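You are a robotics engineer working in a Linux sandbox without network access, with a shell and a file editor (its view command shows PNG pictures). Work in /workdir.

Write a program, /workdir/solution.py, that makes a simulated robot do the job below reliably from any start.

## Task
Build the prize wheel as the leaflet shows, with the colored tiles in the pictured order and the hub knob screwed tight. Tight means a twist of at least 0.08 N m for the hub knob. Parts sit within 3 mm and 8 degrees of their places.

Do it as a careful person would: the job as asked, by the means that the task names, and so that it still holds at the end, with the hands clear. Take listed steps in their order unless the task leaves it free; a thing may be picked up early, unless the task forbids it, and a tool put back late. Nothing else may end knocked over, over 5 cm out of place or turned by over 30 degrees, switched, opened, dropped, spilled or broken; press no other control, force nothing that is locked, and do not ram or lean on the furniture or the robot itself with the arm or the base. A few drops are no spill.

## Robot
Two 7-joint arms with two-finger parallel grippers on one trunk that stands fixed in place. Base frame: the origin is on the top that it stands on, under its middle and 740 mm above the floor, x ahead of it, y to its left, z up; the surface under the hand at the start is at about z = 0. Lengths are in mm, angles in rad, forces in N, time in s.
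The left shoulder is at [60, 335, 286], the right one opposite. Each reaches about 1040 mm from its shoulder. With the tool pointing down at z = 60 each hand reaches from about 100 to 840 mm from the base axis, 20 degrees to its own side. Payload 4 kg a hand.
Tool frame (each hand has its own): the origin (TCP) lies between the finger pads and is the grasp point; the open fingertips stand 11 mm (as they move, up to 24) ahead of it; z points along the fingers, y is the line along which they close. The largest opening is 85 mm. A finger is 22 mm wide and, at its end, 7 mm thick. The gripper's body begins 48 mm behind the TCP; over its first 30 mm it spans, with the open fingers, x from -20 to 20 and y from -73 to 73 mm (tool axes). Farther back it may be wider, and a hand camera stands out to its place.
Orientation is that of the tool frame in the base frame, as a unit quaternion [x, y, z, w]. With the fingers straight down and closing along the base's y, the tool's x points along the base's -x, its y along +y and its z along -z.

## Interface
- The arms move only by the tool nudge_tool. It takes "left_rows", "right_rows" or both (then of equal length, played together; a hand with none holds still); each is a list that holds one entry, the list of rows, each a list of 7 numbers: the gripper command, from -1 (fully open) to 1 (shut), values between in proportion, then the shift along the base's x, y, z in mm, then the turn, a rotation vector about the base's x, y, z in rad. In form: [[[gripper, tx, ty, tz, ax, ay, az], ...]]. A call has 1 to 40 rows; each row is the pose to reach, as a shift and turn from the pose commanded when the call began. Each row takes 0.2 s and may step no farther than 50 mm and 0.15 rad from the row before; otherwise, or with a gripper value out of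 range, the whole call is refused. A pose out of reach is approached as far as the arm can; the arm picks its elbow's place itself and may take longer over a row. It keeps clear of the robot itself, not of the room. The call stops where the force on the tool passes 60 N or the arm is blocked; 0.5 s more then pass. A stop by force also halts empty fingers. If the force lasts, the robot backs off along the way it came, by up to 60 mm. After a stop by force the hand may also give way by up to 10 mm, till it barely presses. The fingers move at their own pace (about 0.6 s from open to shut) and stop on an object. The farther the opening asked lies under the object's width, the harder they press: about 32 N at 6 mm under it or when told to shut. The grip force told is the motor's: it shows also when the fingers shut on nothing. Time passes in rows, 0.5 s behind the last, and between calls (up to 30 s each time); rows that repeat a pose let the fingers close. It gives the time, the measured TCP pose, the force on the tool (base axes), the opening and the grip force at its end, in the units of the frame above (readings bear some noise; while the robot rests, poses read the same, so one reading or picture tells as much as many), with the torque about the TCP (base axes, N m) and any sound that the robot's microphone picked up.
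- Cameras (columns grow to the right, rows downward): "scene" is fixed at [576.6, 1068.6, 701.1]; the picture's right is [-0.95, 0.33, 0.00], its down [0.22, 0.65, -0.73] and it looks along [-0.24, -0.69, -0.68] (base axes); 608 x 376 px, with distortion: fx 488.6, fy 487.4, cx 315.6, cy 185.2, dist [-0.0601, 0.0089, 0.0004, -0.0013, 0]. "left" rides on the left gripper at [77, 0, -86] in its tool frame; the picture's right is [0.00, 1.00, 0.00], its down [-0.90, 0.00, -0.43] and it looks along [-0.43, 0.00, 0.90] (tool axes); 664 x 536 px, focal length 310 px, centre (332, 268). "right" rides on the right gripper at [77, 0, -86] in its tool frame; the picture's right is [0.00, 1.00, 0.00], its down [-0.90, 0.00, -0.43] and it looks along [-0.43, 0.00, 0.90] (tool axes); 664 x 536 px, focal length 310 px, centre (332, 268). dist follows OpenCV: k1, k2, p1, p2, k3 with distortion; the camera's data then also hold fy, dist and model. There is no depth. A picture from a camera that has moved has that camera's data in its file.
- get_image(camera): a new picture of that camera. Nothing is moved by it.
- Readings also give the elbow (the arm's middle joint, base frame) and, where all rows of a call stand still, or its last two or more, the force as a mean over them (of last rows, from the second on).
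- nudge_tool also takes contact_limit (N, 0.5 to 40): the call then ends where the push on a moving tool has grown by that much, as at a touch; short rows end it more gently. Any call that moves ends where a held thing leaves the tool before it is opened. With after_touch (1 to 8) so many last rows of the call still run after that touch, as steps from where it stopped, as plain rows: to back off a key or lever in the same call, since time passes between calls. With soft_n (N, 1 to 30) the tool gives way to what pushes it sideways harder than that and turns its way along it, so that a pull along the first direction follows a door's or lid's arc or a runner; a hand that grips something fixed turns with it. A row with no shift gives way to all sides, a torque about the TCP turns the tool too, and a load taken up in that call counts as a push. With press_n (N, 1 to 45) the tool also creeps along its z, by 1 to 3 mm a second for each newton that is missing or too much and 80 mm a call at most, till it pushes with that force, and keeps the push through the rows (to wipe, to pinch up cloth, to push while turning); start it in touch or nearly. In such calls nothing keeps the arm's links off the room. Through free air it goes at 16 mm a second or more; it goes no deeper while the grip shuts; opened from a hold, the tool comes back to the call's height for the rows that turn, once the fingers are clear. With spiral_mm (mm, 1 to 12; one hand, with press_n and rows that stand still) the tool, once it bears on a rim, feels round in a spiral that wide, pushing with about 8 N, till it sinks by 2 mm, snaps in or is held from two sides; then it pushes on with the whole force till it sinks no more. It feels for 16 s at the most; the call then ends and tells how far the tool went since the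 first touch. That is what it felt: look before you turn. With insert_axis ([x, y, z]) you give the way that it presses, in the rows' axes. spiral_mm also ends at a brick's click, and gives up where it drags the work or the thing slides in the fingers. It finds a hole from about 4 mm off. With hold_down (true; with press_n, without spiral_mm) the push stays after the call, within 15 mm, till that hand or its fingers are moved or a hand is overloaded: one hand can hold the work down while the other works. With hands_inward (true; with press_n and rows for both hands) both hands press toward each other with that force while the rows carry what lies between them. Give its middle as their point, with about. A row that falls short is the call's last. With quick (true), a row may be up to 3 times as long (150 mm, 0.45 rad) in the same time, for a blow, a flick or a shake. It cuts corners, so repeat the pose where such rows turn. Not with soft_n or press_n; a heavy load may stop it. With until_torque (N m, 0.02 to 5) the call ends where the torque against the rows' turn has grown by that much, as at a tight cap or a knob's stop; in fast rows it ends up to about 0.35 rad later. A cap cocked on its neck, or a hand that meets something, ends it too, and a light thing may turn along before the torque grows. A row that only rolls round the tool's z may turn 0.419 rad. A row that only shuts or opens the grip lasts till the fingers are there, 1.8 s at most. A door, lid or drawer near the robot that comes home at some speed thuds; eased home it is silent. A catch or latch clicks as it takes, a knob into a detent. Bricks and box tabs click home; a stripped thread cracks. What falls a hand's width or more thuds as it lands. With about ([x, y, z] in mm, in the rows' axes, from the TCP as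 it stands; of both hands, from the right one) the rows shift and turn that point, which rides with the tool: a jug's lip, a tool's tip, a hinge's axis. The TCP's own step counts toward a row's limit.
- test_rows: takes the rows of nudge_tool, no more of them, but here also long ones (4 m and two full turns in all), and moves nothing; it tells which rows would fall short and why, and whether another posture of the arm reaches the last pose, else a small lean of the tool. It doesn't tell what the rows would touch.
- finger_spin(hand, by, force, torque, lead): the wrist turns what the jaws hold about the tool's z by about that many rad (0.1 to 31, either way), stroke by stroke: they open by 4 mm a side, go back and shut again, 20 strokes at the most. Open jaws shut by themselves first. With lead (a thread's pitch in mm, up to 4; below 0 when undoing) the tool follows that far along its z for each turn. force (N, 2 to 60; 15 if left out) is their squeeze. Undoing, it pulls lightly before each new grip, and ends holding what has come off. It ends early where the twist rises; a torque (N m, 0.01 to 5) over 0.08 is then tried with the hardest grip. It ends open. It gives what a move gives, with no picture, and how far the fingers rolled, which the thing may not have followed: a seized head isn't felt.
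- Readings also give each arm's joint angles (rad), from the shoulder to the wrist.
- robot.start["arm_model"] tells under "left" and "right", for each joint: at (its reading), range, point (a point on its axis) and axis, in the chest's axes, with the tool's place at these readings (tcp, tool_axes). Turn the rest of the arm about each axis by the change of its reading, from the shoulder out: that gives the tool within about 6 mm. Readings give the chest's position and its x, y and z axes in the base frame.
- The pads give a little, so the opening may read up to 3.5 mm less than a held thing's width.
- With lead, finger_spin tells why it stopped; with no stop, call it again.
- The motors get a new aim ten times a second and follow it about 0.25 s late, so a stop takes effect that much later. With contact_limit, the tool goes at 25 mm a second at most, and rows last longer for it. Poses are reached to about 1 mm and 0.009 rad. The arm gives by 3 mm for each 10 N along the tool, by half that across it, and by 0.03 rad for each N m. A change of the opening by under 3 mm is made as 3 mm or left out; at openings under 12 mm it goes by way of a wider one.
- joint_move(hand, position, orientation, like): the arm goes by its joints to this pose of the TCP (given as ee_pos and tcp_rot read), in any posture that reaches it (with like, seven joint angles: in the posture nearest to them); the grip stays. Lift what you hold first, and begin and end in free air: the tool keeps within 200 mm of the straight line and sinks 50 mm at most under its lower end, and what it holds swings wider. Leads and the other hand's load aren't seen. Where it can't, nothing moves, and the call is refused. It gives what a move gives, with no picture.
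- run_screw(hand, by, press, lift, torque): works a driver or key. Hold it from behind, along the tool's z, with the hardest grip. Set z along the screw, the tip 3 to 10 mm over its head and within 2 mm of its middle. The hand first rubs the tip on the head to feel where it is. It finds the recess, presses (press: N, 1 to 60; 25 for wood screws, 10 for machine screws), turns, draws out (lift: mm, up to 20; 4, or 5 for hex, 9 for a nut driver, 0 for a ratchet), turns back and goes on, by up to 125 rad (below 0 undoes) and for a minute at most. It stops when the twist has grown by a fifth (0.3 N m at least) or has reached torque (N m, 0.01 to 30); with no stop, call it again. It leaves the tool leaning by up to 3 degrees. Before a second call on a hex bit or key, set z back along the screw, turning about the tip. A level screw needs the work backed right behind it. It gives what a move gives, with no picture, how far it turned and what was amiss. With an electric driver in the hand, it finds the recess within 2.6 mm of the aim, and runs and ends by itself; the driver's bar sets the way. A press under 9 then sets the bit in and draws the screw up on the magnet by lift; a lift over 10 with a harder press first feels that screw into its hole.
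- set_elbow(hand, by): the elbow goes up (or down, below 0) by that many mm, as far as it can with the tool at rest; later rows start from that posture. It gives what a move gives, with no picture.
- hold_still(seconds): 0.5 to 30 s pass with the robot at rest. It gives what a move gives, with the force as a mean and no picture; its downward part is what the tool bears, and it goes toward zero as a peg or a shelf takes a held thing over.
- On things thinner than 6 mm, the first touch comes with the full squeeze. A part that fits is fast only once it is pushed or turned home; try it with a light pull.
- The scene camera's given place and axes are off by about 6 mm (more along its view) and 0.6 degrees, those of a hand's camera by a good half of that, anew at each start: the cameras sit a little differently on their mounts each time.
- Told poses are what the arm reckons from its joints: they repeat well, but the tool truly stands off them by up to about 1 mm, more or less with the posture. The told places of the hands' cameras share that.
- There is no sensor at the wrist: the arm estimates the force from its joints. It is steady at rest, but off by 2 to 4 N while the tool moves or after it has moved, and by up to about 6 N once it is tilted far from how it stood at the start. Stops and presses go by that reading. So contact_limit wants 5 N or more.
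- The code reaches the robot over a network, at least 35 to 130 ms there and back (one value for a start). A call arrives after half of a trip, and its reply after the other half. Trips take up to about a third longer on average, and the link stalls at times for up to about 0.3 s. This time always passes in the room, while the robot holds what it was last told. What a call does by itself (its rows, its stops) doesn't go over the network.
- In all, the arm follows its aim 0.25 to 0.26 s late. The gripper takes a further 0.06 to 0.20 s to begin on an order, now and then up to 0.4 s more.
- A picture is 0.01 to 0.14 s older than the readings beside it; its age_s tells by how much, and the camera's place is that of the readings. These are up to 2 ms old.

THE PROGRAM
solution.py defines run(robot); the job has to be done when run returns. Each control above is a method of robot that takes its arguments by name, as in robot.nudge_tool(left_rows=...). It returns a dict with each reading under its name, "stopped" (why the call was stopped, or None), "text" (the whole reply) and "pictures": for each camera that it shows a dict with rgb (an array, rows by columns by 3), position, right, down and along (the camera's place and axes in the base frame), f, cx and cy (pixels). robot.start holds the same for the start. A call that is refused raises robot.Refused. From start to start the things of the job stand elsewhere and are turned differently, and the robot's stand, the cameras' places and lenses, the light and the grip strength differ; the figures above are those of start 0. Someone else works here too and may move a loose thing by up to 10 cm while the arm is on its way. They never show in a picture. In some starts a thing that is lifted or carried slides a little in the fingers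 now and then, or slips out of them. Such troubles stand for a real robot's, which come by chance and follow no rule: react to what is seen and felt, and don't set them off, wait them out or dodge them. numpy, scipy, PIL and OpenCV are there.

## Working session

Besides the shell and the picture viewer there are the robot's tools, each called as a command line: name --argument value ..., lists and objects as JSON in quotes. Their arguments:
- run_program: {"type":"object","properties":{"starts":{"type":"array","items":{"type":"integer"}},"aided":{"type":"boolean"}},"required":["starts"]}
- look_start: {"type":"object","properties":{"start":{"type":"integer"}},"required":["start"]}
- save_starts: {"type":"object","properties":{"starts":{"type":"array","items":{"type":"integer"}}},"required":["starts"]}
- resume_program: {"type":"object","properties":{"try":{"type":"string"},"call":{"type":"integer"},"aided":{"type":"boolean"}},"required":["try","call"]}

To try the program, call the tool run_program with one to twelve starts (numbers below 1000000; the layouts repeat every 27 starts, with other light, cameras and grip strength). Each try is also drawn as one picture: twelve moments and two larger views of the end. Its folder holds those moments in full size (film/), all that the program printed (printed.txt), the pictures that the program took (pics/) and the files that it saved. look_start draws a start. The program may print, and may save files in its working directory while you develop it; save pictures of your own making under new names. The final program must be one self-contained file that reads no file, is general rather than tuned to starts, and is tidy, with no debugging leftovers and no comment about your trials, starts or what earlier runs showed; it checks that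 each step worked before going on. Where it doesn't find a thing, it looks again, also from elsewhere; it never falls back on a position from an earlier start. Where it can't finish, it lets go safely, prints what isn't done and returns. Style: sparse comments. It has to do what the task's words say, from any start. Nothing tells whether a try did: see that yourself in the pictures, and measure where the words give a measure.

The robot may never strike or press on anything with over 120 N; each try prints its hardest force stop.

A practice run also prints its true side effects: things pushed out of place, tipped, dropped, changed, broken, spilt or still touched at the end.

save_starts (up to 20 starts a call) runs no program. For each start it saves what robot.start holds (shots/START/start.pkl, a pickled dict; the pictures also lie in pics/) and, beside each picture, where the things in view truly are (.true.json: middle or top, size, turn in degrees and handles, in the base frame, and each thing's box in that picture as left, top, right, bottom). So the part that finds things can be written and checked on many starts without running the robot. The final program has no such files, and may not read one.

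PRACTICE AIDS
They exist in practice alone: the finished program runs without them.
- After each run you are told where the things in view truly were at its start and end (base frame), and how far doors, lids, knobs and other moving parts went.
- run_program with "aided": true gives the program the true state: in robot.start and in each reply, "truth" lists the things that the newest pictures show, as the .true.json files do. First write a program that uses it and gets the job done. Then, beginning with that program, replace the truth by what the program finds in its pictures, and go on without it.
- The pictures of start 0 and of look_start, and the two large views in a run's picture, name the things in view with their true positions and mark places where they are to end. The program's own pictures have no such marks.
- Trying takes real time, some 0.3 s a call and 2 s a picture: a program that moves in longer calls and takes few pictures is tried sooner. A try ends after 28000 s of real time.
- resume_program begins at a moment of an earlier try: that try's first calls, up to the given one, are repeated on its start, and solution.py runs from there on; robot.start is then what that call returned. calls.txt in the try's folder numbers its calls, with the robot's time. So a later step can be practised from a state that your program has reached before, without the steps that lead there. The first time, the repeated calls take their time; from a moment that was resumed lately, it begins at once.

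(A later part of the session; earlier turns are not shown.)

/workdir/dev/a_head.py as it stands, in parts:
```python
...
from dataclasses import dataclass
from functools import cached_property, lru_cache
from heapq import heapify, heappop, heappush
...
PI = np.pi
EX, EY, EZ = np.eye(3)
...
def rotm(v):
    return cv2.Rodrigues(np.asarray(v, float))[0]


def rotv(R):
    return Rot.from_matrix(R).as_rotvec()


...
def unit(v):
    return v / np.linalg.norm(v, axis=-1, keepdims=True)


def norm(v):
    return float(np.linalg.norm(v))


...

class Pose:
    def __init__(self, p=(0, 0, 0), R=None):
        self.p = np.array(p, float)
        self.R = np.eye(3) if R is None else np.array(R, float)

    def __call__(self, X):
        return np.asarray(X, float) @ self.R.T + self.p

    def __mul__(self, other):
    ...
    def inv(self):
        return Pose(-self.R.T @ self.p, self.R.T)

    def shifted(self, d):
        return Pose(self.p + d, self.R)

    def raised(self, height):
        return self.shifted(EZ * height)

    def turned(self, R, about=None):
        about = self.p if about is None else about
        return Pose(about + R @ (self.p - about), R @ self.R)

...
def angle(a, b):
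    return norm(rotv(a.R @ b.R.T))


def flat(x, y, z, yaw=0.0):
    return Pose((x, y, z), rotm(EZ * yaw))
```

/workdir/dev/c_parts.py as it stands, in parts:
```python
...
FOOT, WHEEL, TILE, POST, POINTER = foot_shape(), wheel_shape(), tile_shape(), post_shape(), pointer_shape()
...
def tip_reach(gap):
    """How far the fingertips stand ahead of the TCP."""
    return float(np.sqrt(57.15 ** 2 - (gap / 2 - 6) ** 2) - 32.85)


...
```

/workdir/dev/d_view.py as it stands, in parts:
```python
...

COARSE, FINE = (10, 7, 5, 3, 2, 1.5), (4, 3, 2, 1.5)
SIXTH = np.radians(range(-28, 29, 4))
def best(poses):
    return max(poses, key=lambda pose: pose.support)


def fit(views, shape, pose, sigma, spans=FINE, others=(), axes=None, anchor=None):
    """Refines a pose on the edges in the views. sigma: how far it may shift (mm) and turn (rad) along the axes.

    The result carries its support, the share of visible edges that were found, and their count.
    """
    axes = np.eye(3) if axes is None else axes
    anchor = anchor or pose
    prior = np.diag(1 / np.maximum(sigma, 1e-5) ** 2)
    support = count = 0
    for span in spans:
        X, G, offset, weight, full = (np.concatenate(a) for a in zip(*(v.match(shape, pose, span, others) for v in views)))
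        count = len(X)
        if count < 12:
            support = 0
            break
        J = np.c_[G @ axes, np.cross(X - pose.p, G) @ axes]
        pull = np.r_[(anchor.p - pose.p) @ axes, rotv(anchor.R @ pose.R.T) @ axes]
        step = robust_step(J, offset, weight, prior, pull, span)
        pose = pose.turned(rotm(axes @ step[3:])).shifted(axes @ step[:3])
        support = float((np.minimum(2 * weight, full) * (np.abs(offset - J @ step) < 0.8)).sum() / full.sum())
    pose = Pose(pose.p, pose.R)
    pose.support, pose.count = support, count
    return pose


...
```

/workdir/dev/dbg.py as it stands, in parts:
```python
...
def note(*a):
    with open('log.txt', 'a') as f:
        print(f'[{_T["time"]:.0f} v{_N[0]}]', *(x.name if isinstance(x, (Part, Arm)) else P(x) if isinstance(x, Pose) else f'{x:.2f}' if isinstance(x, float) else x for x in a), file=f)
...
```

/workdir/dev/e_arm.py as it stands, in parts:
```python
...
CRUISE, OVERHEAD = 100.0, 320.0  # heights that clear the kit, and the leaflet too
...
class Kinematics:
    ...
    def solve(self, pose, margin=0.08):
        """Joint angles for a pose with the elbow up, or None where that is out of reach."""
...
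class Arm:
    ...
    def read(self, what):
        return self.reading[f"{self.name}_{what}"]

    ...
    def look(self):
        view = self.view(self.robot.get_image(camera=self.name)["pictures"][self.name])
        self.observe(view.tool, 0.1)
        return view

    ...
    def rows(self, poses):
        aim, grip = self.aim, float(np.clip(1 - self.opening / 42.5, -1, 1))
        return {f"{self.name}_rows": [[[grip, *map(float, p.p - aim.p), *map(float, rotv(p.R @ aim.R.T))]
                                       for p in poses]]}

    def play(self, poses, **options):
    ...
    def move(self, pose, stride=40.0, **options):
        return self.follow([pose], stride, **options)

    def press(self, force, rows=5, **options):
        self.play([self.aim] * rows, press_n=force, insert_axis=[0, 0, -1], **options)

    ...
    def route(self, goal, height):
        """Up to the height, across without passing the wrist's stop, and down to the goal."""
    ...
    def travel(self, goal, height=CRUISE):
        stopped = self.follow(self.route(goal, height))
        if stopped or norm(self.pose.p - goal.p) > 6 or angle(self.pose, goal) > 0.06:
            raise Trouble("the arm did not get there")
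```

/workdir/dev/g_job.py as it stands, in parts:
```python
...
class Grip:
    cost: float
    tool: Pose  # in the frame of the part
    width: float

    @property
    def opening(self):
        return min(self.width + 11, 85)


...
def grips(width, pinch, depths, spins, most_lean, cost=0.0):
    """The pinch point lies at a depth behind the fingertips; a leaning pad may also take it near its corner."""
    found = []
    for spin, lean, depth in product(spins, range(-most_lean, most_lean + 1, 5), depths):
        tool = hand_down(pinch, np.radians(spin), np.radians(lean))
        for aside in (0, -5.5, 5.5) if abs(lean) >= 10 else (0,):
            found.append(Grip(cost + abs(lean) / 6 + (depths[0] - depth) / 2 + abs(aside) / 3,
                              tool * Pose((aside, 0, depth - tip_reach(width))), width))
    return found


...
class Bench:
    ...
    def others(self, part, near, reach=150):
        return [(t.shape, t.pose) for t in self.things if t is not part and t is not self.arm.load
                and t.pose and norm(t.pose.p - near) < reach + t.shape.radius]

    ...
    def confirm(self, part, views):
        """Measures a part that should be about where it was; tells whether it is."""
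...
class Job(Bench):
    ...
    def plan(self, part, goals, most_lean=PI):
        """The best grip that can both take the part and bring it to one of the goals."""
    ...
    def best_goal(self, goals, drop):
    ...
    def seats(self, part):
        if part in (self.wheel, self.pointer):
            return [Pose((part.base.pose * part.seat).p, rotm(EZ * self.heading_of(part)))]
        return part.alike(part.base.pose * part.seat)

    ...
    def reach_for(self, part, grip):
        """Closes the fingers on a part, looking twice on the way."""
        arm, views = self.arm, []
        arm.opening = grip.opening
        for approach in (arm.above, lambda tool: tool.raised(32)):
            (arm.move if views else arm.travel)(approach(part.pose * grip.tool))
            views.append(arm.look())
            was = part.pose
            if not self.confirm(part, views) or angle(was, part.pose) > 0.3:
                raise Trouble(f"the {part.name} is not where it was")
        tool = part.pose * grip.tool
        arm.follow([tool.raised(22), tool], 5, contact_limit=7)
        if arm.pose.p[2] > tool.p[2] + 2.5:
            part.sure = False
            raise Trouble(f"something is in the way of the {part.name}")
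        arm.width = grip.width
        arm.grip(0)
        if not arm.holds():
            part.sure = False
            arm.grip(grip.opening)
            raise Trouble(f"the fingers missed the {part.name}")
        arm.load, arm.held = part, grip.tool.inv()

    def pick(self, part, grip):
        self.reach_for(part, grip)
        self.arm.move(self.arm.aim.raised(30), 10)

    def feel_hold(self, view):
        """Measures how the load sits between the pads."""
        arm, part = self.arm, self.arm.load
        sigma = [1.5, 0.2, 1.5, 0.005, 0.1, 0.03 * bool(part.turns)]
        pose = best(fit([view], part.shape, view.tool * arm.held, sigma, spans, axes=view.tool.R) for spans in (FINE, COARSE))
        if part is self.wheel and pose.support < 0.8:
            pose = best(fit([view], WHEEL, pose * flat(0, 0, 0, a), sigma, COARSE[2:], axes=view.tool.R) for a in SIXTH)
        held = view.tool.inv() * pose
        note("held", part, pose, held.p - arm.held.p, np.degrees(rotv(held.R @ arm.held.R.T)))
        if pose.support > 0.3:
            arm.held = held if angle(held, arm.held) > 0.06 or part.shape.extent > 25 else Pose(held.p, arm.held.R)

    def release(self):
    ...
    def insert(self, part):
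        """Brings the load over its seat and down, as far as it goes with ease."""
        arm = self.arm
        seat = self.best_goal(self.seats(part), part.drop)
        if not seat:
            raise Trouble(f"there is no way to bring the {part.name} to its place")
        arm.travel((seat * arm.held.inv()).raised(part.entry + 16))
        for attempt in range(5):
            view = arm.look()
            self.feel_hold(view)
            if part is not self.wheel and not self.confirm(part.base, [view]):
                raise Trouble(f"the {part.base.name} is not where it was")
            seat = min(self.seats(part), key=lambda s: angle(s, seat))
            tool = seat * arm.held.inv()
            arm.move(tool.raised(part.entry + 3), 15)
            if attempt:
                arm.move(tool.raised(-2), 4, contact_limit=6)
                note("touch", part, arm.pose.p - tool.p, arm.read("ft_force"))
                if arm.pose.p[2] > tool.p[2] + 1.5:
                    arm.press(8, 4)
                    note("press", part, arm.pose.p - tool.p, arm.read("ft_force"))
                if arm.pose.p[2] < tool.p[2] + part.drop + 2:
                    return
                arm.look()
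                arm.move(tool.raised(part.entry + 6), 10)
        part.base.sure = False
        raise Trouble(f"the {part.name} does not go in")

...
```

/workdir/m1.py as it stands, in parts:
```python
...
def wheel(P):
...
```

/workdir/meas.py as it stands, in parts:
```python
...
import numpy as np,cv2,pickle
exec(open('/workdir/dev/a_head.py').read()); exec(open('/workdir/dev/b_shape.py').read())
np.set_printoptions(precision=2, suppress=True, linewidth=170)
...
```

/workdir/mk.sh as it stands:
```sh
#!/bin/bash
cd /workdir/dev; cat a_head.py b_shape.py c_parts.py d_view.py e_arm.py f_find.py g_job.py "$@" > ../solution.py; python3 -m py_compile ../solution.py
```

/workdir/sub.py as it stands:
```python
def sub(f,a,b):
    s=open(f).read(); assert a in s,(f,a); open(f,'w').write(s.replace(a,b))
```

```bash
cd /workdir && cat >> dev/dbg.py <<'E'
_reaches = Arm.reaches
def _reaches2(self, goal, height=CRUISE):
    r = _reaches(self, goal, height)
    if not r:
        try: t = self.robot.r.test_rows(**self.rows(self.route(goal, height)))['text']; self.robot.n += 1
        except Exception as e: t = repr(e)
        note('    unreachable', goal, self.joints, self.kin.solve(goal), t[:400])
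    return r
Arm.reaches = _reaches2
E
cat > dev/y2.py <<'E'
def tweak(job):
    def stop(): raise SystemExit
    job.recover = stop
E
./mk.sh dbg.py y2.py; echo /workdir/runs/022_start0/ck177.pkl > resume.txt
```

```text
(no output)
```

resume_program --try "022_start0" --call 177

```text
start 0: the program ran to its end; ended at 238 s after 10 calls; force stops 0; side effects: wheel yellow is still touched; picture: runs/023_start0/film.png
truly, at the start (base frame, mm): prize wheel foot middle [359.0, 322.0, 36.0], turned -147.0 degrees; ball bearing middle [427.0, 662.0, 19.0], turned -135.0 degrees; wooden wheel middle [587.0, 496.0, 16.0], turned -135.0 degrees; prize tile middle [274.0, 154.0, 7.0], turned -134.0 degrees; brass peg middle [470.0, 647.0, 27.0], turned -135.0 degrees; prize tile middle [144.0, 273.0, 7.0], turned -152.0 degrees; brass peg middle [442.0, 619.0, 27.0], turned -135.0 degrees; prize tile middle [103.0, 104.0, 7.0], turned -122.0 degrees; brass peg middle [414.0, 590.0, 27.0], turned -135.0 degrees; prize tile middle [187.0, 53.0, 7.0], turned -113.0 degrees; brass peg middle [385.0, 562.0, 27.0], turned -135.0 degrees; prize tile middle [193.0, 186.0, 7.0], turned -147.0 degrees; brass peg middle [357.0, 534.0, 27.0], turned -135.0 degrees; prize tile middle [28.0, 210.0, 7.0], turned -120.0 degrees; brass peg middle [329.0, 506.0, 27.0], turned -135.0 degrees; nylon washer middle [391.0, 627.0, 17.0], turned -135.0 degrees
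truly, at the end (base frame, mm): prize wheel foot middle [359.0, 322.0, 36.0], turned -147.0 degrees; wooden wheel middle [388.0, 341.0, 41.0], turned -146.0 degrees; prize tile middle [362.0, 288.0, 35.0], turned -27.0 degrees; brass peg middle [470.0, 647.0, 27.0], turned -135.0 degrees; prize tile middle [421.0, 292.0, 35.0], turned 33.0 degrees; brass peg middle [442.0, 619.0, 27.0], turned -135.0 degrees; prize tile middle [103.0, 104.0, 36.0], turned -122.0 degrees; brass peg middle [414.0, 590.0, 27.0], turned -135.0 degrees; prize tile middle [187.0, 53.0, 7.0], turned -113.0 degrees; brass peg middle [385.0, 562.0, 27.0], turned -135.0 degrees; prize tile middle [193.0, 186.0, 7.0], turned -147.0 degrees; brass peg middle [357.0, 534.0, 27.0], turned -135.0 degrees; prize tile middle [28.0, 210.0, 7.0], turned -120.0 degrees; brass peg middle [329.0, 506.0, 27.0], turned -135.0 degrees; nylon washer middle [391.0, 627.0, 17.0], turned -135.0 degrees; pointer post middle [231.0, 440.0, 44.0], turned -135.0 degrees
```

```bash
cd /workdir && tail -5 runs/023_start0/log.txt | cut -c1-900
```

```text
[235 v2]     swivel left [ 0.8   0.78 -0.92  2.47  1.27  0.67 -0.67]
[236 v2]     swivel left [ 0.8   0.78 -0.92  2.47  1.27  0.67 -0.67]
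[238 v2]     swivel left [ 0.72  0.7  -1.04  2.44  1.08  0.72 -0.52]
[238 v2]     unreachable [446.2  346.95  57.66] yaw 93.8 tilt 175.0 [ 0.72  0.7  -1.04  2.44  1.08  0.72 -0.52] [-0.12  0.58  0.    2.04 -0.17  0.53 -1.37] left hand would fall short: row 18, 19, 20, 21, 22 (row 18: joint 6, 7 at its end (1 is at the shoulder); short by 3.0 mm and 0.419 rad; another posture of the arm reaches the last pose)
[238 v2] TROUBLE there is no way to bring the yellow tile to its place
```

```bash
cd /workdir && cat > dev/y3.py <<'E'
def tweak(job):
    def rec():
        arm = job.arm
        note(arm.kin.limits.T)
        goal = job.seats(arm.load)[0] * arm.held.inv()
        path = arm.route(goal, CRUISE)
        for p in path[:-1:2]:
            s = arm.move(p)
            note(p, arm.joints, arm.kin.solve(p), s, arm.read('elbow'))
        raise SystemExit
    job.recover = rec
E
sed -i 's/    if abs(q\[2\]) > 0.8: note.*//' dev/dbg.py; ./mk.sh dbg.py y3.py
```

```text
(no output)
```

resume_program --try "022_start0" --call 177

```text
start 0: the program ran to its end; ended at 255 s after 21 calls; force stops 0; side effects: wheel yellow is still touched; picture: runs/024_start0/film.png
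truly, at the start (base frame, mm): prize wheel foot middle [359.0, 322.0, 36.0], turned -147.0 degrees; ball bearing middle [427.0, 662.0, 19.0], turned -135.0 degrees; wooden wheel middle [587.0, 496.0, 16.0], turned -135.0 degrees; prize tile middle [274.0, 154.0, 7.0], turned -134.0 degrees; brass peg middle [470.0, 647.0, 27.0], turned -135.0 degrees; prize tile middle [144.0, 273.0, 7.0], turned -152.0 degrees; brass peg middle [442.0, 619.0, 27.0], turned -135.0 degrees; prize tile middle [103.0, 104.0, 7.0], turned -122.0 degrees; brass peg middle [414.0, 590.0, 27.0], turned -135.0 degrees; prize tile middle [187.0, 53.0, 7.0], turned -113.0 degrees; brass peg middle [385.0, 562.0, 27.0], turned -135.0 degrees; prize tile middle [193.0, 186.0, 7.0], turned -147.0 degrees; brass peg middle [357.0, 534.0, 27.0], turned -135.0 degrees; prize tile middle [28.0, 210.0, 7.0], turned -120.0 degrees; brass peg middle [329.0, 506.0, 27.0], turned -135.0 degrees; nylon washer middle [391.0, 627.0, 17.0], turned -135.0 degrees
truly, at the end (base frame, mm): prize wheel foot middle [359.0, 322.0, 36.0], turned -147.0 degrees; wooden wheel middle [388.0, 341.0, 41.0], turned -146.0 degrees; prize tile middle [362.0, 288.0, 35.0], turned -27.0 degrees; brass peg middle [470.0, 647.0, 27.0], turned -135.0 degrees; prize tile middle [421.0, 292.0, 35.0], turned 33.0 degrees; brass peg middle [442.0, 619.0, 27.0], turned -135.0 degrees; prize tile middle [446.0, 346.0, 107.0], turned 94.0 degrees; brass peg middle [414.0, 590.0, 27.0], turned -135.0 degrees; prize tile middle [187.0, 53.0, 7.0], turned -113.0 degrees; brass peg middle [385.0, 562.0, 27.0], turned -135.0 degrees; prize tile middle [193.0, 186.0, 7.0], turned -147.0 degrees; brass peg middle [357.0, 534.0,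 27.0], turned -135.0 degrees; prize tile middle [28.0, 210.0, 7.0], turned -120.0 degrees; brass peg middle [329.0, 506.0, 27.0], turned -135.0 degrees; nylon washer middle [391.0, 627.0, 17.0], turned -135.0 degrees; pointer post middle [231.0, 440.0, 44.0], turned -135.0 degrees
```

```bash
cd /workdir && tail -18 runs/024_start0/log.txt | cut -c1-300
```

```text
[0 v0] plan yellow tile 5.27 [ 0.    1.56 20.85] yaw 90.0 tilt 175.0 49
[231 v1] confirm yellow tile [102.97 104.6    6.11] yaw 148.3 tilt 0.1 sup 0.87/178 0.87
[232 v2] confirm yellow tile [103.15 104.73   5.81] yaw 148.3 tilt 0.2 sup 0.86/354 0.90
[238 v2]     unreachable [446.2  346.95  57.66] yaw 93.8 tilt 175.0 [ 0.72  0.69 -1.03  2.44  1.08  0.72 -0.51] [-0.12  0.58  0.    2.04 -0.17  0.53 -1.37] left hand would fall short: row 18, 19, 20, 21, 22 (row 18: joint 6, 7 at its end (1 is at the shoulder); short by 3.0 mm and 0.419 rad; another
[238 v2] TROUBLE there is no way to bring the yellow tile to its place
[238 v2] [[-3.05 -2.2  -3.05  0.03 -3.05 -2.04 -3.05]
 [ 3.05  2.2   3.05  2.53  3.05  2.04  3.05]]
[239 v2] [102.35 103.39 127.36] yaw -121.7 tilt 175.0 [ 0.47  0.56 -1.35  2.35  0.75  0.91 -0.22] [1.45 0.19 0.   2.37 0.09 0.65 0.6 ] False [257.9, 242.0, 646.1]
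[241 v2] [132.95 116.66 128.7 ] yaw -100.4 tilt 175.9 [ 0.32  0.47 -1.3   2.38  0.7   0.83 -0.38] [1.31 0.16 0.   2.4  0.1  0.62 0.37] False [239.0, 282.1, 664.0]
[243 v2] [161.06 129.35 130.14] yaw -79.0 tilt 176.8 [ 0.18  0.39 -1.23  2.39  0.63  0.75 -0.51] [1.17 0.14 0.   2.42 0.09 0.6  0.14] False [215.0, 311.0, 676.8]
[244 v2] [188.82 141.23 131.32] yaw -57.3 tilt 177.6 [ 0.06  0.34 -1.16  2.4   0.56  0.7  -0.66] [ 1.02  0.13  0.    2.42  0.08  0.59 -0.09] False [195.2, 331.0, 684.0]
[246 v2] [218.25 153.11 131.97] yaw -35.4 tilt 178.2 [-0.01  0.3  -1.05  2.39  0.49  0.65 -0.8 ] [ 0.87  0.14  0.    2.41  0.05  0.58 -0.3 ] False [176.9, 340.1, 690.1]
[248 v2] [250.88 166.76 131.93] yaw -13.4 tilt 178.5 [-0.06  0.28 -0.92  2.36  0.42  0.63 -0.95] [ 0.72  0.16  0.    2.38  0.02  0.57 -0.5 ] False [171.0, 345.1, 692.1]
[249 v2] [287.34 184.58 131.24] yaw 8.6 tilt 178.2 [-0.13  0.3  -0.82  2.32  0.37  0.62 -1.12] [ 0.55  0.19  0.    2.34 -0.01  0.58 -0.69] False [177.0, 353.0, 690.0]
[251 v2] [327.19 209.27 130.11] yaw 30.4 tilt 177.6 [-0.17  0.32 -0.69  2.26  0.31  0.61 -1.28] [ 0.39  0.24  0.    2.28 -0.05  0.59 -0.87] False [185.0, 358.1, 687.1]
[252 v2] [368.86 243.4  129.4 ] yaw 51.8 tilt 176.8 [-0.23  0.35 -0.56  2.18  0.23  0.64 -1.4 ] [ 0.22  0.29  0.    2.2  -0.09  0.63 -1.06] False [197.9, 368.8, 682.1]
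[254 v2] [409.69 288.95 128.5 ] yaw 73.0 tilt 175.9 [-0.31  0.41 -0.47  2.08  0.18  0.68 -1.54] [ 0.05  0.36  0.    2.09 -0.11  0.68 -1.24] False [214.2, 385.8, 673.9]
[255 v2] [446.2  346.95 127.35] yaw 93.8 tilt 175.0 [-0.38  0.46 -0.35  1.97  0.1   0.74 -1.65] [-0.12  0.43  0.    1.97 -0.13  0.75 -1.42] False [229.1, 404.1, 664.0]
```

```bash
cd /workdir && python3 - <<'E'
from sub import sub
f='dev/e_arm.py'
sub(f,'''        aim, grip = self.aim, float(np.clip(1 - self.opening / 42.5, -1, 1))
        return {f"{self.name}_rows": [[[grip, *map(float, p.p - aim.p), *map(float, rotv(p.R @ aim.R.T))]
                                       for p in poses]]}
''','''        grip, rows, last = np.clip(1 - self.opening / 42.5, -1, 1), [], np.zeros(3)
        for pose in poses:
            turn = rotv(pose.R @ self.aim.R.T)
            last = turn - 2 * PI * unit(turn) if norm(turn - last) > PI else turn
            rows.append(np.r_[grip, pose.p - self.aim.p, last].tolist())
        return {f"{self.name}_rows": [rows]}
''')
E
./mk.sh dbg.py
```

```text
(no output)
```

resume_program --try "022_start0" --call 177

```text
start 0: the program crashed; ended at 815 s after 320 calls; force stops 0; side effects: wheel post is still touched; picture: runs/025_start0/film.png
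truly, at the start (base frame, mm): prize wheel foot middle [359.0, 322.0, 36.0], turned -147.0 degrees; ball bearing middle [427.0, 662.0, 19.0], turned -135.0 degrees; wooden wheel middle [587.0, 496.0, 16.0], turned -135.0 degrees; prize tile middle [274.0, 154.0, 7.0], turned -134.0 degrees; brass peg middle [470.0, 647.0, 27.0], turned -135.0 degrees; prize tile middle [144.0, 273.0, 7.0], turned -152.0 degrees; brass peg middle [442.0, 619.0, 27.0], turned -135.0 degrees; prize tile middle [103.0, 104.0, 7.0], turned -122.0 degrees; brass peg middle [414.0, 590.0, 27.0], turned -135.0 degrees; prize tile middle [187.0, 53.0, 7.0], turned -113.0 degrees; brass peg middle [385.0, 562.0, 27.0], turned -135.0 degrees; prize tile middle [193.0, 186.0, 7.0], turned -147.0 degrees; brass peg middle [357.0, 534.0, 27.0], turned -135.0 degrees; prize tile middle [28.0, 210.0, 7.0], turned -120.0 degrees; brass peg middle [329.0, 506.0, 27.0], turned -135.0 degrees; nylon washer middle [391.0, 627.0, 17.0], turned -135.0 degrees
truly, at the end (base frame, mm): prize wheel foot middle [359.0, 322.0, 36.0], turned -147.0 degrees; wooden wheel middle [388.0, 341.0, 41.0], turned -142.0 degrees; prize tile middle [366.0, 287.0, 37.0], turned -22.0 degrees; brass peg middle [303.0, 376.0, 49.0], turned -172.0 degrees; prize tile middle [425.0, 294.0, 37.0], turned 36.0 degrees; brass peg middle [376.0, 433.0, 49.0], turned -142.0 degrees; prize tile middle [447.0, 349.0, 37.0], turned 97.0 degrees; brass peg middle [462.0, 397.0, 49.0], turned -143.0 degrees; prize tile middle [411.0, 395.0, 36.0], turned 158.0 degrees; brass peg middle [474.0, 306.0, 49.0], turned -174.0 degrees; prize tile middle [352.0, 388.0, 36.0], turned -143.0 degrees; brass peg middle [313.0, 203.0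, 4.0], turned 154.0 degrees; prize tile middle [330.0, 333.0, 37.0], turned -83.0 degrees; brass peg middle [315.0, 284.0, 49.0], turned -141.0 degrees; nylon washer middle [388.0, 341.0, 59.0], turned -150.0 degrees; pointer post middle [244.0, 237.0, 113.0], turned 50.0 degrees
Traceback (most recent call last):
  File "solution.py", line 1533, in run
    job.run()
    ~~~~~~~^^
  File "solution.py", line 1436, in run
    raise Trouble(f"the {part.name} is not in its place")
<run_path>.Trouble: the post is not in its place
```

```bash
cd /workdir && grep -v -e "confirm" -e held runs/025_start0/log.txt | cut -c1-250 | head -90
```

```text
[0 v0] CHECKPOINT 177 yellow tile
[0 v0] plan yellow tile 5.27 [ 0.    1.56 20.85] yaw 90.0 tilt 175.0 49
[252 v4] touch yellow tile [-0.01  0.02 -0.14] [-2.1, -4.1, 4.8]
[256 v5] seated yellow tile [-0.55 -0.08 -0.92] 0.66
[256 v5] CHECKPOINT 197 purple tile
[256 v5] plan purple tile 4.47 [ 0.    0.   20.92] yaw -90.0 tilt 180.0 49
[276 v9] touch purple tile [ 0.61 -0.56 -1.65] [-1.6, 0.3, 0.3]
[279 v10] seated purple tile [ 0.95 -0.77  1.21] 0.46
[279 v10] CHECKPOINT 216 green tile
[279 v10] plan green tile 10.94 [-0.   -2.59 21.57] yaw -90.0 tilt 155.0 49
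[299 v14] touch green tile [ 0.81 -0.06 -1.31] [-1.1, -3.1, 3.5]
[303 v15] seated green tile [ 0.21 -0.01  0.07] 0.71
[303 v15] CHECKPOINT 235 orange tile
[303 v15] plan orange tile 11.09 [ 0.    2.59 21.57] yaw 90.0 tilt 155.0 49
[324 v19] touch orange tile [ 0.64  0.11 -1.18] [0.6, -1.6, 3.1]
[328 v20] seated orange tile [0.64 0.02 0.06] 0.67
[328 v20] CHECKPOINT 254 peg
[328 v20] plan peg 2.60 [ 0.    0.   31.29] yaw -30.0 tilt 180.0 9.60
[348 v24] touch peg [ 0.79 -0.27 -2.19] [-1.7, -0.6, 0.8]
[354 v24] tamp touch peg [ 0.63 -0.23 -2.38]
[356 v24] tamp peg 10 [ 0.83 -0.23 -3.68] [-2.1, -0.2, 10.1]
[358 v24] tamp peg 20 [ 1.23 -0.53 -4.08] [-3.7, -2.4, 19.6]
[362 v25] seated peg [-0.34  0.23 -0.36] 0.00
[362 v25] CHECKPOINT 279 peg
[362 v25] plan peg 2.60 [ 0.    0.   31.29] yaw 30.0 tilt 180.0 9.60
[381 v29] touch peg [1.3 0.3 6.3] [-1.5, -3.2, 0.7]
[382 v29] press peg [2.  0.4 5.1] [-2.6, -2.7, 7.1]
[389 v29] tamp touch peg [-0.5  -0.19 -1.92]
[391 v29] tamp peg 10 [  0.5    0.01 -25.72] [-2.1, -2.5, -0.7]
[394 v29] tamp peg 20 [  2.4   -0.79 -29.72] [-3.1, -0.6, 21.2]
[397 v30] seated peg [ 0.8   0.87 -0.01] 0.00
[397 v30] CHECKPOINT 305 peg
[397 v30] plan peg 2.57 [ 0.    0.   31.29] yaw 60.0 tilt 180.0 9.60
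[417 v34] touch peg [-0.09  0.48 -1.39] [-0.2, -2.0, 1.2]
[423 v34] tamp touch peg [ 0.24  0.37 -1.51]
[425 v34] tamp peg 10 [ 1.64  0.77 -2.61] [-1.6, -1.8, 9.1]
[427 v34] tamp peg 20 [ 3.04  0.87 -3.11] [-2.5, -0.5, 20.4]
[431 v35] seated peg [ 0.8   0.51 -0.14] 0.00
[431 v35] CHECKPOINT 330 peg
[431 v35] plan peg 2.62 [ 0.    0.   31.29] yaw 90.0 tilt 180.0 9.60
[450 v39] touch peg [ 0.23  0.89 -1.97] [-1.6, -3.0, 0.4]
[456 v39] tamp touch peg [ 0.87 -0.1  -1.49]
[458 v39] tamp peg 10 [ 2.07  0.4  -2.69] [-1.1, -4.3, 10.7]
[461 v39] tamp peg 20 [ 2.77 -0.1  -3.19] [-1.6, -3.2, 19.3]
[464 v40] seated peg [ 0.3   1.06 -0.14] 0.00
[464 v40] CHECKPOINT 355 peg
[464 v40] plan peg 2.60 [ 0.    0.   31.29] yaw 120.0 tilt 180.0 9.60
[482 v44] touch peg [ 0.44  0.01 -1.49] [-0.8, 0.5, -0.2]
[488 v44] tamp touch peg [ 0.33  0.31 -1.56]
[490 v44] tamp peg 10 [ 1.23  0.41 -2.76] [-0.9, 1.1, 9.6]
[492 v44] tamp peg 20 [ 2.63  1.31 -3.56] [-1.5, 0.1, 21.2]
[496 v45] seated peg [-0.4   0.71 -0.23] 0.00
[496 v45] CHECKPOINT 380 peg
[496 v45] plan peg 2.64 [ 0.    0.   31.29] yaw 120.0 tilt 180.0 9.60
[515 v49] touch peg [ 0.54 -0.26 -1.59] [1.0, -0.1, 0.9]
[520 v49] tamp touch peg [ 1.31  0.34 -0.69]
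[523 v49] tamp peg 10 [ 1.61  0.54 -1.39] [-2.3, 0.4, 11.2]
[525 v49] tamp peg 20 [ 1.91  0.54 -2.19] [-2.5, 0.0, 20.4]
[528 v50] seated peg [-0.09  0.95 -0.21] 0.00
[528 v50] CHECKPOINT 405 washer
[528 v50] plan washer 1.99 [ 0.    0.   22.67] yaw -30.0 tilt 180.0 26
[550 v54] touch washer [0.28 0.48 1.16] [-1.0, -0.3, 1.3]
[554 v55] seated washer [-1.21  0.27  0.34] 0.00
[554 v55] CHECKPOINT 424 knob
[554 v55] plan knob 0.02 [ 0.    0.   22.62] yaw 30.0 tilt 180.0 29.60
[572 v59] touch knob [ 0.13 -0.13  7.91] [0.5, -2.5, 0.7]
[574 v59] press knob [ 0.13 -0.23  7.71] [-1.5, -2.9, 8.2]
[635 v59]     left finger_spin {'hand': 'left', 'by': 15.0, 'force': 15, 'torque': 0.12, 'lead': 1.0} F [-1.3, -1.4, -0.5] gap 43.90 ['fingers rolled: 14.992', 'strokes: 6']
[635 v59] spin knob [-0.53 -0.54  2.61]
[699 v60]     left finger_spin {'hand': 'left', 'by': 15.0, 'force': 15, 'torque': 0.12, 'lead': 1.0} F [-0.5, 0.3, -0.8] gap 43.90 ['fingers rolled: 14.835', 'strokes: 6']
[699 v60] spin knob [-0.33 -0.74  0.61]
[751 v61]     left finger_spin {'hand': 'left', 'by': 15.0, 'force': 15, 'torque': 0.12, 'lead': 1.0} F [-0.2, -1.8, -1.8] gap 43.90 ['fingers rolled: 7.697', 'strokes: 5', 'stopped: the twist at the wrist rose to the torque asked for']
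[751 v61] spin knob [-0.33 -0.74 -0.59]
[755 v63] seated knob [-0.53  0.67 -0.5 ] 0.00
[755 v63] CHECKPOINT 450 post
[755 v63] plan post 1.19 [-1.33  0.   32.23] yaw 180.0 tilt 175.0 14
[775 v67] touch post [-0.08 -0.37 -0.51] [-1.0, 0.6, 0.2]
[780 v67] tamp touch post [0.24 0.24 7.87]
[782 v67] tamp post 10 [ 0.84 -0.16  8.07] [-0.8, -0.9, 9.7]
[784 v67] tamp post 20 [ 1.84 -0.16  4.87] [-0.5, -0.6, 17.8]
[787 v67] tamp post 30 [ 2.44 -0.26  2.07] [-2.5, 1.2, 31.4]
[791 v68] seated post [0. 0. 0.] 0.00
[795 v70] recognise post True [243.43 237.4   12.22] yaw -121.2 tilt 75.5
[795 v70] plan post 16.63 [15.68 -0.   21.27] yaw -0.0 tilt 125.0 14
[809 v72]     unreachable [197.99  88.34  60.67] yaw 60.0 tilt 125.0 [-0.74  0.76 -1.03  2.41  0.62  0.56  1.5 ] [ 0.08  0.91  0.    2.45 -1.27  0.88  0.25] left hand would fall short: row 6, 7, 8, 9, 10, 11, 12, 13, 14, 15, 16, 17, 18 (row 6: joint 
[809 v72] TROUBLE there is no way to set the post down
[811 v72] TROUBLE there is no way to bring the post to its place
[812 v72] TROUBLE there is no way to bring the post to its place
[813 v72] TROUBLE there is no way to bring the post to its place
[814 v72] TROUBLE there is no way to bring the post to its place
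```

View /workdir/runs/025_start0/film.png

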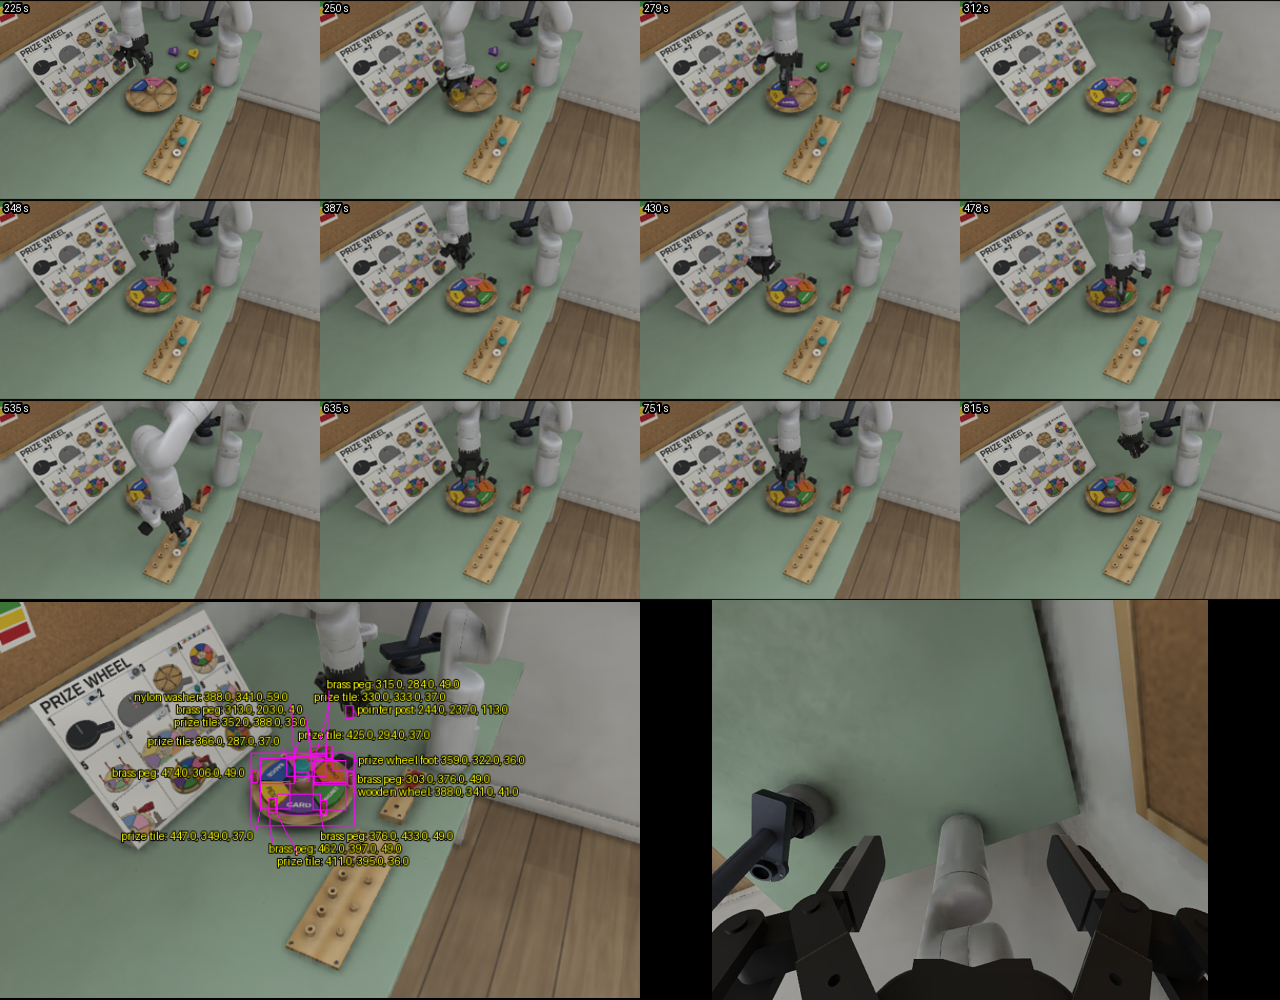

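```bash
cd /workdir && grep -E " v(2[1-9]|30|5[1-9]|6[0-8])\]" runs/025_start0/log.txt | grep -e confirm -e held | cut -c1-170
```

```text
[334 v21] confirm peg [328.27 505.74  25.91] yaw 44.9 tilt 0.1 sup 0.79/60 0.71
[335 v22] confirm peg [328.26 505.86  25.78] yaw 44.9 tilt 0.1 sup 0.81/121 0.61
[344 v23] held peg [311.2  286.24  76.37] yaw 35.7 tilt 0.2 sup 0.75/102 [-1.2  -0.05  0.6 ] [ 0.03 -0.18 -0.  ]
[344 v23] confirm wheel [387.78 340.31  25.11] yaw -144.5 tilt 0.3 sup 0.86/476 0.86
[345 v24] held peg [310.99 286.76  63.18] yaw 35.7 tilt 0.3 sup 0.65/104 [-0.74  0.    1.01] [-0.03 -0.16 -0.  ]
[345 v24] confirm wheel [387.64 340.8   25.19] yaw -144.5 tilt 0.3 sup 0.87/401 0.87
[362 v25] confirm wheel [387.7  341.16  25.17] yaw -143.6 tilt 0.5 sup 0.85/444 0.85
[362 v25] confirm peg [312.89 286.53  48.81] yaw 36.4 tilt 0.1 sup 0.84/92 0.81
[366 v26] confirm peg [356.41 533.52  25.9 ] yaw 44.9 tilt 0.1 sup 0.75/68 0.69
[367 v27] confirm peg [356.34 533.58  25.55] yaw 44.9 tilt 0.1 sup 0.73/134 0.77
[376 v28] held peg [397.16 249.23  76.29] yaw 6.5 tilt 1.5 sup 0.79/105 [-1.18 -0.12  0.74] [ 0.   -1.53  0.  ]
[376 v28] confirm wheel [387.76 341.04  24.88] yaw -143.6 tilt 0.6 sup 0.81/454 0.81
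[378 v29] held peg [398.31 249.13  63.7 ] yaw 6.5 tilt 0.7 sup 0.77/105 [-0.34  0.    0.73] [-0.08 -0.7   0.  ]
[378 v29] confirm wheel [387.76 341.12  25.04] yaw -143.6 tilt 0.6 sup 0.86/394 0.86
[397 v30] confirm wheel [387.39 341.16  24.81] yaw -143.0 tilt 0.6 sup 0.85/484 0.84
[397 v30] confirm peg [399.51 250.23  48.8 ] yaw 7.0 tilt 0.0 sup 0.52/92 0.50
[535 v51] confirm washer [390.81 627.19  16.57] yaw 45.4 tilt 11.2 sup 0.75/146 0.74
[537 v52] confirm washer [390.29 627.13  16.48] yaw 45.3 tilt 8.9 sup 0.68/284 0.78
[545 v53] held washer [387.38 340.2   90.11] yaw 37.9 tilt 7.6 sup 0.89/122 [ 0.01 -0.02  0.38] [ 0.01  7.48 -0.  ]
[545 v53] confirm wheel [387.98 340.67  24.84] yaw -142.3 tilt 0.7 sup 0.86/441 0.86
[547 v54] held washer [387.98 340.78  78.21] yaw 37.7 tilt 0.5 sup 0.81/119 [ 0.41  0.09 -0.67] [0.04 0.48 0.  ]
[547 v54] confirm wheel [387.75 340.51  24.69] yaw -142.3 tilt 0.7 sup 0.84/422 0.84
[554 v55] confirm wheel [387.95 340.82  24.94] yaw -142.2 tilt 0.4 sup 0.88/546 0.87
[554 v55] confirm washer [386.75 341.1   59.27] yaw 37.8 tilt 0.0 sup 0.77/90 0.64
[558 v56] confirm knob [359.39 596.46  18.89] yaw 44.9 tilt 0.0 sup 0.94/145 0.94
[559 v57] confirm knob [359.42 596.29  19.02] yaw 44.9 tilt 0.0 sup 0.91/295 0.88
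[568 v58] held knob [387.72 341.95 100.99] yaw 7.6 tilt 1.3 sup 0.74/112 [-0.72 -0.07  0.54] [-0.03 -1.11 -0.  ]
[568 v58] confirm wheel [388.04 340.78  24.71] yaw -142.3 tilt 0.3 sup 0.83/509 0.83
[569 v59] held knob [388.37 341.11  88.92] yaw 7.6 tilt 0.2 sup 0.68/116 [-0.18 -0.01  0.24] [-0.02 -0.   -0.  ]
[569 v59] confirm wheel [387.71 340.64  24.7 ] yaw -142.3 tilt 0.3 sup 0.83/476 0.83
[755 v63] confirm wheel [388.16 340.84  24.89] yaw -142.5 tilt 0.2 sup 0.80/485 0.80
[755 v63] confirm knob [387.63 341.5   73.39] yaw -112.5 tilt 0.0 sup 0.62/147 0.62
[760 v64] confirm post [230.7  440.54  42.83] yaw -136.0 tilt 0.0 sup 0.83/182 0.82
[762 v65] confirm post [230.79 440.5   42.85] yaw -135.7 tilt 0.0 sup 0.82/364 0.82
[770 v66] held post [279.57 270.99  72.27] yaw -148.1 tilt 0.0 sup 0.87/144 [-0.72 -0.    1.03] [-0.13  0.22  0.76]
[770 v66] confirm foot [386.59 341.43  -1.16] yaw -147.0 tilt 0.1 sup 0.84/70 0.85
[771 v67] held post [280.02 272.71  59.24] yaw -147.1 tilt 0.2 sup 0.82/142 [-0.34 -0.01  0.51] [-0.03  0.23  0.09]
[771 v67] confirm foot [387.24 340.54  -1.35] yaw -147.5 tilt 0.0 sup 0.82/56 0.82
[791 v68] confirm foot [386.98 341.06  -1.46] yaw -147.2 tilt 0.0 sup 0.74/43 0.72
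[791 v68] confirm post [283.75 270.58  44.49] yaw -144.4 tilt 0.1 sup 0.29/182 0.29
```

```bash
cd /workdir && python3 - <<'E'
from sub import sub
f='dev/d_view.py'
sub(f,'''others=(), axes=None, anchor=None):
    """Refines a pose on the edges in the views. sigma: how far it may shift (mm) and turn (rad) along the axes.
''','''others=(), axes=None, pivot=(0, 0, 0)):
    """Refines a pose on the edges in the views. sigma: how far the pivot may shift (mm) and turn (rad) along the axes.
''')
sub(f,"    anchor = anchor or pose\n","    anchor = pose\n")
sub(f,'''        J = np.c_[G @ axes, np.cross(X - pose.p, G) @ axes]
        pull = np.r_[(anchor.p - pose.p) @ axes,''','''        J = np.c_[G @ axes, np.cross(X - pose(pivot), G) @ axes]
        pull = np.r_[(anchor(pivot) - pose(pivot)) @ axes,''')
sub(f,"pose = pose.turned(rotm(axes @ step[3:])).shifted(axes @ step[:3])","pose = pose.turned(rotm(axes @ step[3:]), pose(pivot)).shifted(axes @ step[:3])")
f='dev/g_job.py'
sub(f,'''    tool: Pose  # in the frame of the part
    width: float
''','''    tool: Pose  # in the frame of the part
    width: float
    pinch: tuple
''')
sub(f,"depth - tip_reach(width))), width))","depth - tip_reach(width))), width, pinch))")
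sub(f,'''        arm.load, arm.held = part, grip.tool.inv()
''','''        view = arm.look()
        axes = frame(view.tool.R[:, 1])
        pose = view.tool * grip.tool.inv()
        pose = pose.shifted(axes @ ((part.pose.p - pose.p) @ axes * [1, 0, 1]))
        pose = fit([view], part.shape, pose, [0.7, 0.3, 0.1, 0.005, 0.005, 0.005], FINE, self.others(part, pose.p), axes)
        arm.load, arm.hold = part, grip
        arm.held = arm.taken = view.tool.inv() * pose
        note("taken", part, pose, (arm.held * grip.tool).p)
''')
sub(f,'''        sigma = [1.5, 0.2, 1.5, 0.005, 0.1, 0.03 * bool(part.turns)]
        pose = best(fit([view], part.shape, view.tool * arm.held, sigma, spans, axes=view.tool.R) for spans in (FINE, COARSE))
        if part is self.wheel and pose.support < 0.8:
            pose = best(fit([view], WHEEL, pose * flat(0, 0, 0, a), sigma, COARSE[2:], axes=view.tool.R) for a in SIXTH)
        held = view.tool.inv() * pose
        note("held", part, pose, held.p - arm.held.p, np.degrees(rotv(held.R @ arm.held.R.T)))
        if pose.support > 0.3:
            arm.held = held if angle(held, arm.held) > 0.06 or part.shape.extent > 25 else Pose(held.p, arm.held.R)
''','''        sigma = [0.2, 0.2, 2, 0.005, 0.1, 0.03 * bool(part.turns)]
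        measure = partial(fit, [view], part.shape, sigma=sigma, others=self.others(part, view.tool.p),
                          axes=frame(view.tool.R[:, 1]), pivot=arm.hold.pinch)
        pose = best(measure(view.tool * arm.taken, spans=spans) for spans in (FINE, COARSE, WIDE))
        if part is self.wheel and pose.support < 0.8:
            pose = best(measure(pose * flat(0, 0, 0, a), spans=COARSE[2:]) for a in SIXTH)
        held = view.tool.inv() * pose
        note("held", part, pose, held.p - arm.taken.p, np.degrees(rotv(held.R @ arm.taken.R.T)))
        if pose.support > 0.4:
            arm.held = held
''')
sub('dev/a_head.py','from functools import cached_property, lru_cache','from functools import cached_property, lru_cache, partial')
sub('dev/a_head.py','''class Pose:''','''def frame(y):
    """Axes with that y, the x level and the z upward."""
    x = unit(np.cross(y, EZ))
    return np.c_[x, y, np.cross(x, y)]


class Pose:''')
sub('dev/d_view.py','COARSE, FINE = (10, 7, 5, 3, 2, 1.5), (4, 3, 2, 1.5)','WIDE, COARSE, FINE = (18, 13, 10, 7, 5, 3, 2, 1.5), (10, 7, 5, 3, 2, 1.5), (4, 3, 2, 1.5)')
E
cat > dev/y3.py <<'E'
def tweak(job):
    def run():
        arm = job.arm
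        part = job.pegs[0]
        grip = job.plan(part, [s.raised(part.drop) for s in job.seats(part)])
        job.pick(part, grip)
        seat = job.best_goal(job.seats(part), part.drop)
        arm.travel((seat * arm.held.inv()).raised(part.entry + 16))
        for rad, tan in [(0, 0), (0.8, 0), (-0.8, 0), (0, 0.8), (0, -0.8), (1.5, 0), (0, 1.5), (-2.5, 0), (0, -2.5), (1.5, 1.5)]:
            for k in range(4):
                view = arm.look(); job.feel_hold(view); job.confirm(part.base, [view])
                seat = min(job.seats(part), key=lambda s: angle(s, seat))
                r = unit((seat.p - job.wheel.pose.p) * [1, 1, 0]); t = np.cross(EZ, r)
                goal = seat.shifted(rad * r + tan * t)
                tool = goal * arm.held.inv()
                err = (view.tool * arm.held)([0, 0, -19]) - goal([0, 0, -19])
                note('ERR', err)
                if k and norm(err[:2]) < 0.35 or k == 3: break
                if k:
                    trim = trim - err * [1, 1, 0]
                    arm.move(tool.shifted(trim).raised(part.entry + 7), 15)
                else: trim = np.zeros(3)
                arm.move(tool.shifted(trim).raised(part.entry + 3), 15)
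            tool = arm.aim.raised(-err[2])
            s = arm.move(tool.raised(part.entry - 5), 1.2, contact_limit=5)
            view = arm.look(); job.feel_hold(view)
            note('RESULT', rad, tan, s, (view.tool * arm.held)([0, 0, -19]) - seat([0, 0, -19]), arm.read('ft_force'))
            if s:
                arm.press(10, 4, spiral_mm=4)
                view = arm.look(); job.feel_hold(view); job.confirm(part.base, [view])
                note('RESULT spiral', (view.tool * arm.held)([0, 0, -19]) - job.seat(part)([0, 0, -19]), arm.read('ft_force'))
            arm.move(Pose([*arm.aim.p[:2], tool.p[2] + part.entry + 12], arm.aim.R), 5)
    job.run = run
E
./mk.sh dbg.py y3.py; echo /workdir/runs/025_start0/ck254.pkl > resume.txt; sed -n 252,256p runs/025_start0/calls.txt
```

```text
252 327.3 s nudge_tool
253 328.5 s nudge_tool
254 328.6 s get_image
255 329.9 s test_rows
256 334.0 s nudge_tool
```

resume_program --try "025_start0" --call 254

```text
start 0: the program ran to its end; ended at 463 s after 108 calls; force stops 0; side effects: wheel peg is still touched; picture: runs/026_start0/film.png
truly, at the start (base frame, mm): prize wheel foot middle [359.0, 322.0, 36.0], turned -147.0 degrees; ball bearing middle [427.0, 662.0, 19.0], turned -135.0 degrees; wooden wheel middle [587.0, 496.0, 16.0], turned -135.0 degrees; prize tile middle [274.0, 154.0, 7.0], turned -134.0 degrees; brass peg middle [470.0, 647.0, 27.0], turned -135.0 degrees; prize tile middle [144.0, 273.0, 7.0], turned -152.0 degrees; brass peg middle [442.0, 619.0, 27.0], turned -135.0 degrees; prize tile middle [103.0, 104.0, 7.0], turned -122.0 degrees; brass peg middle [414.0, 590.0, 27.0], turned -135.0 degrees; prize tile middle [187.0, 53.0, 7.0], turned -113.0 degrees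; brass peg middle [385.0, 562.0, 27.0], turned -135.0 degrees; prize tile middle [193.0, 186.0, 7.0], turned -147.0 degrees; brass peg middle [357.0, 534.0, 27.0], turned -135.0 degrees; prize tile middle [28.0, 210.0, 7.0], turned -120.0 degrees; brass peg middle [329.0, 506.0, 27.0], turned -135.0 degrees; nylon washer middle [391.0, 627.0, 17.0], turned -135.0 degrees
truly, at the end (base frame, mm): prize wheel foot middle [359.0, 322.0, 36.0], turned -147.0 degrees; wooden wheel middle [388.0, 341.0, 41.0], turned -143.0 degrees; prize tile middle [365.0, 287.0, 36.0], turned -23.0 degrees; brass peg middle [470.0, 647.0, 27.0], turned -135.0 degrees; prize tile middle [424.0, 294.0, 37.0], turned 36.0 degrees; brass peg middle [442.0, 619.0, 27.0], turned -135.0 degrees; prize tile middle [446.0, 348.0, 37.0], turned 97.0 degrees; brass peg middle [414.0, 590.0, 27.0], turned -135.0 degrees; prize tile middle [411.0, 395.0, 37.0], turned 157.0 degrees; brass peg middle [385.0, 562.0, 27.0], turned -135.0 degrees; prize tile middle [352.0, 388.0, 36.0], turned -144.0 degrees; brass peg middle [357.0, 534.0, 27.0], turned -135.0 degrees; prize tile middle [329.0, 334.0, 36.0], turned -84.0 degrees; brass peg middle [307.0, 283.0, 78.0], turned -123.0 degrees; nylon washer middle [391.0, 627.0, 17.0], turned -135.0 degrees; pointer post middle [231.0, 440.0, 44.0], turned -135.0 degrees
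```

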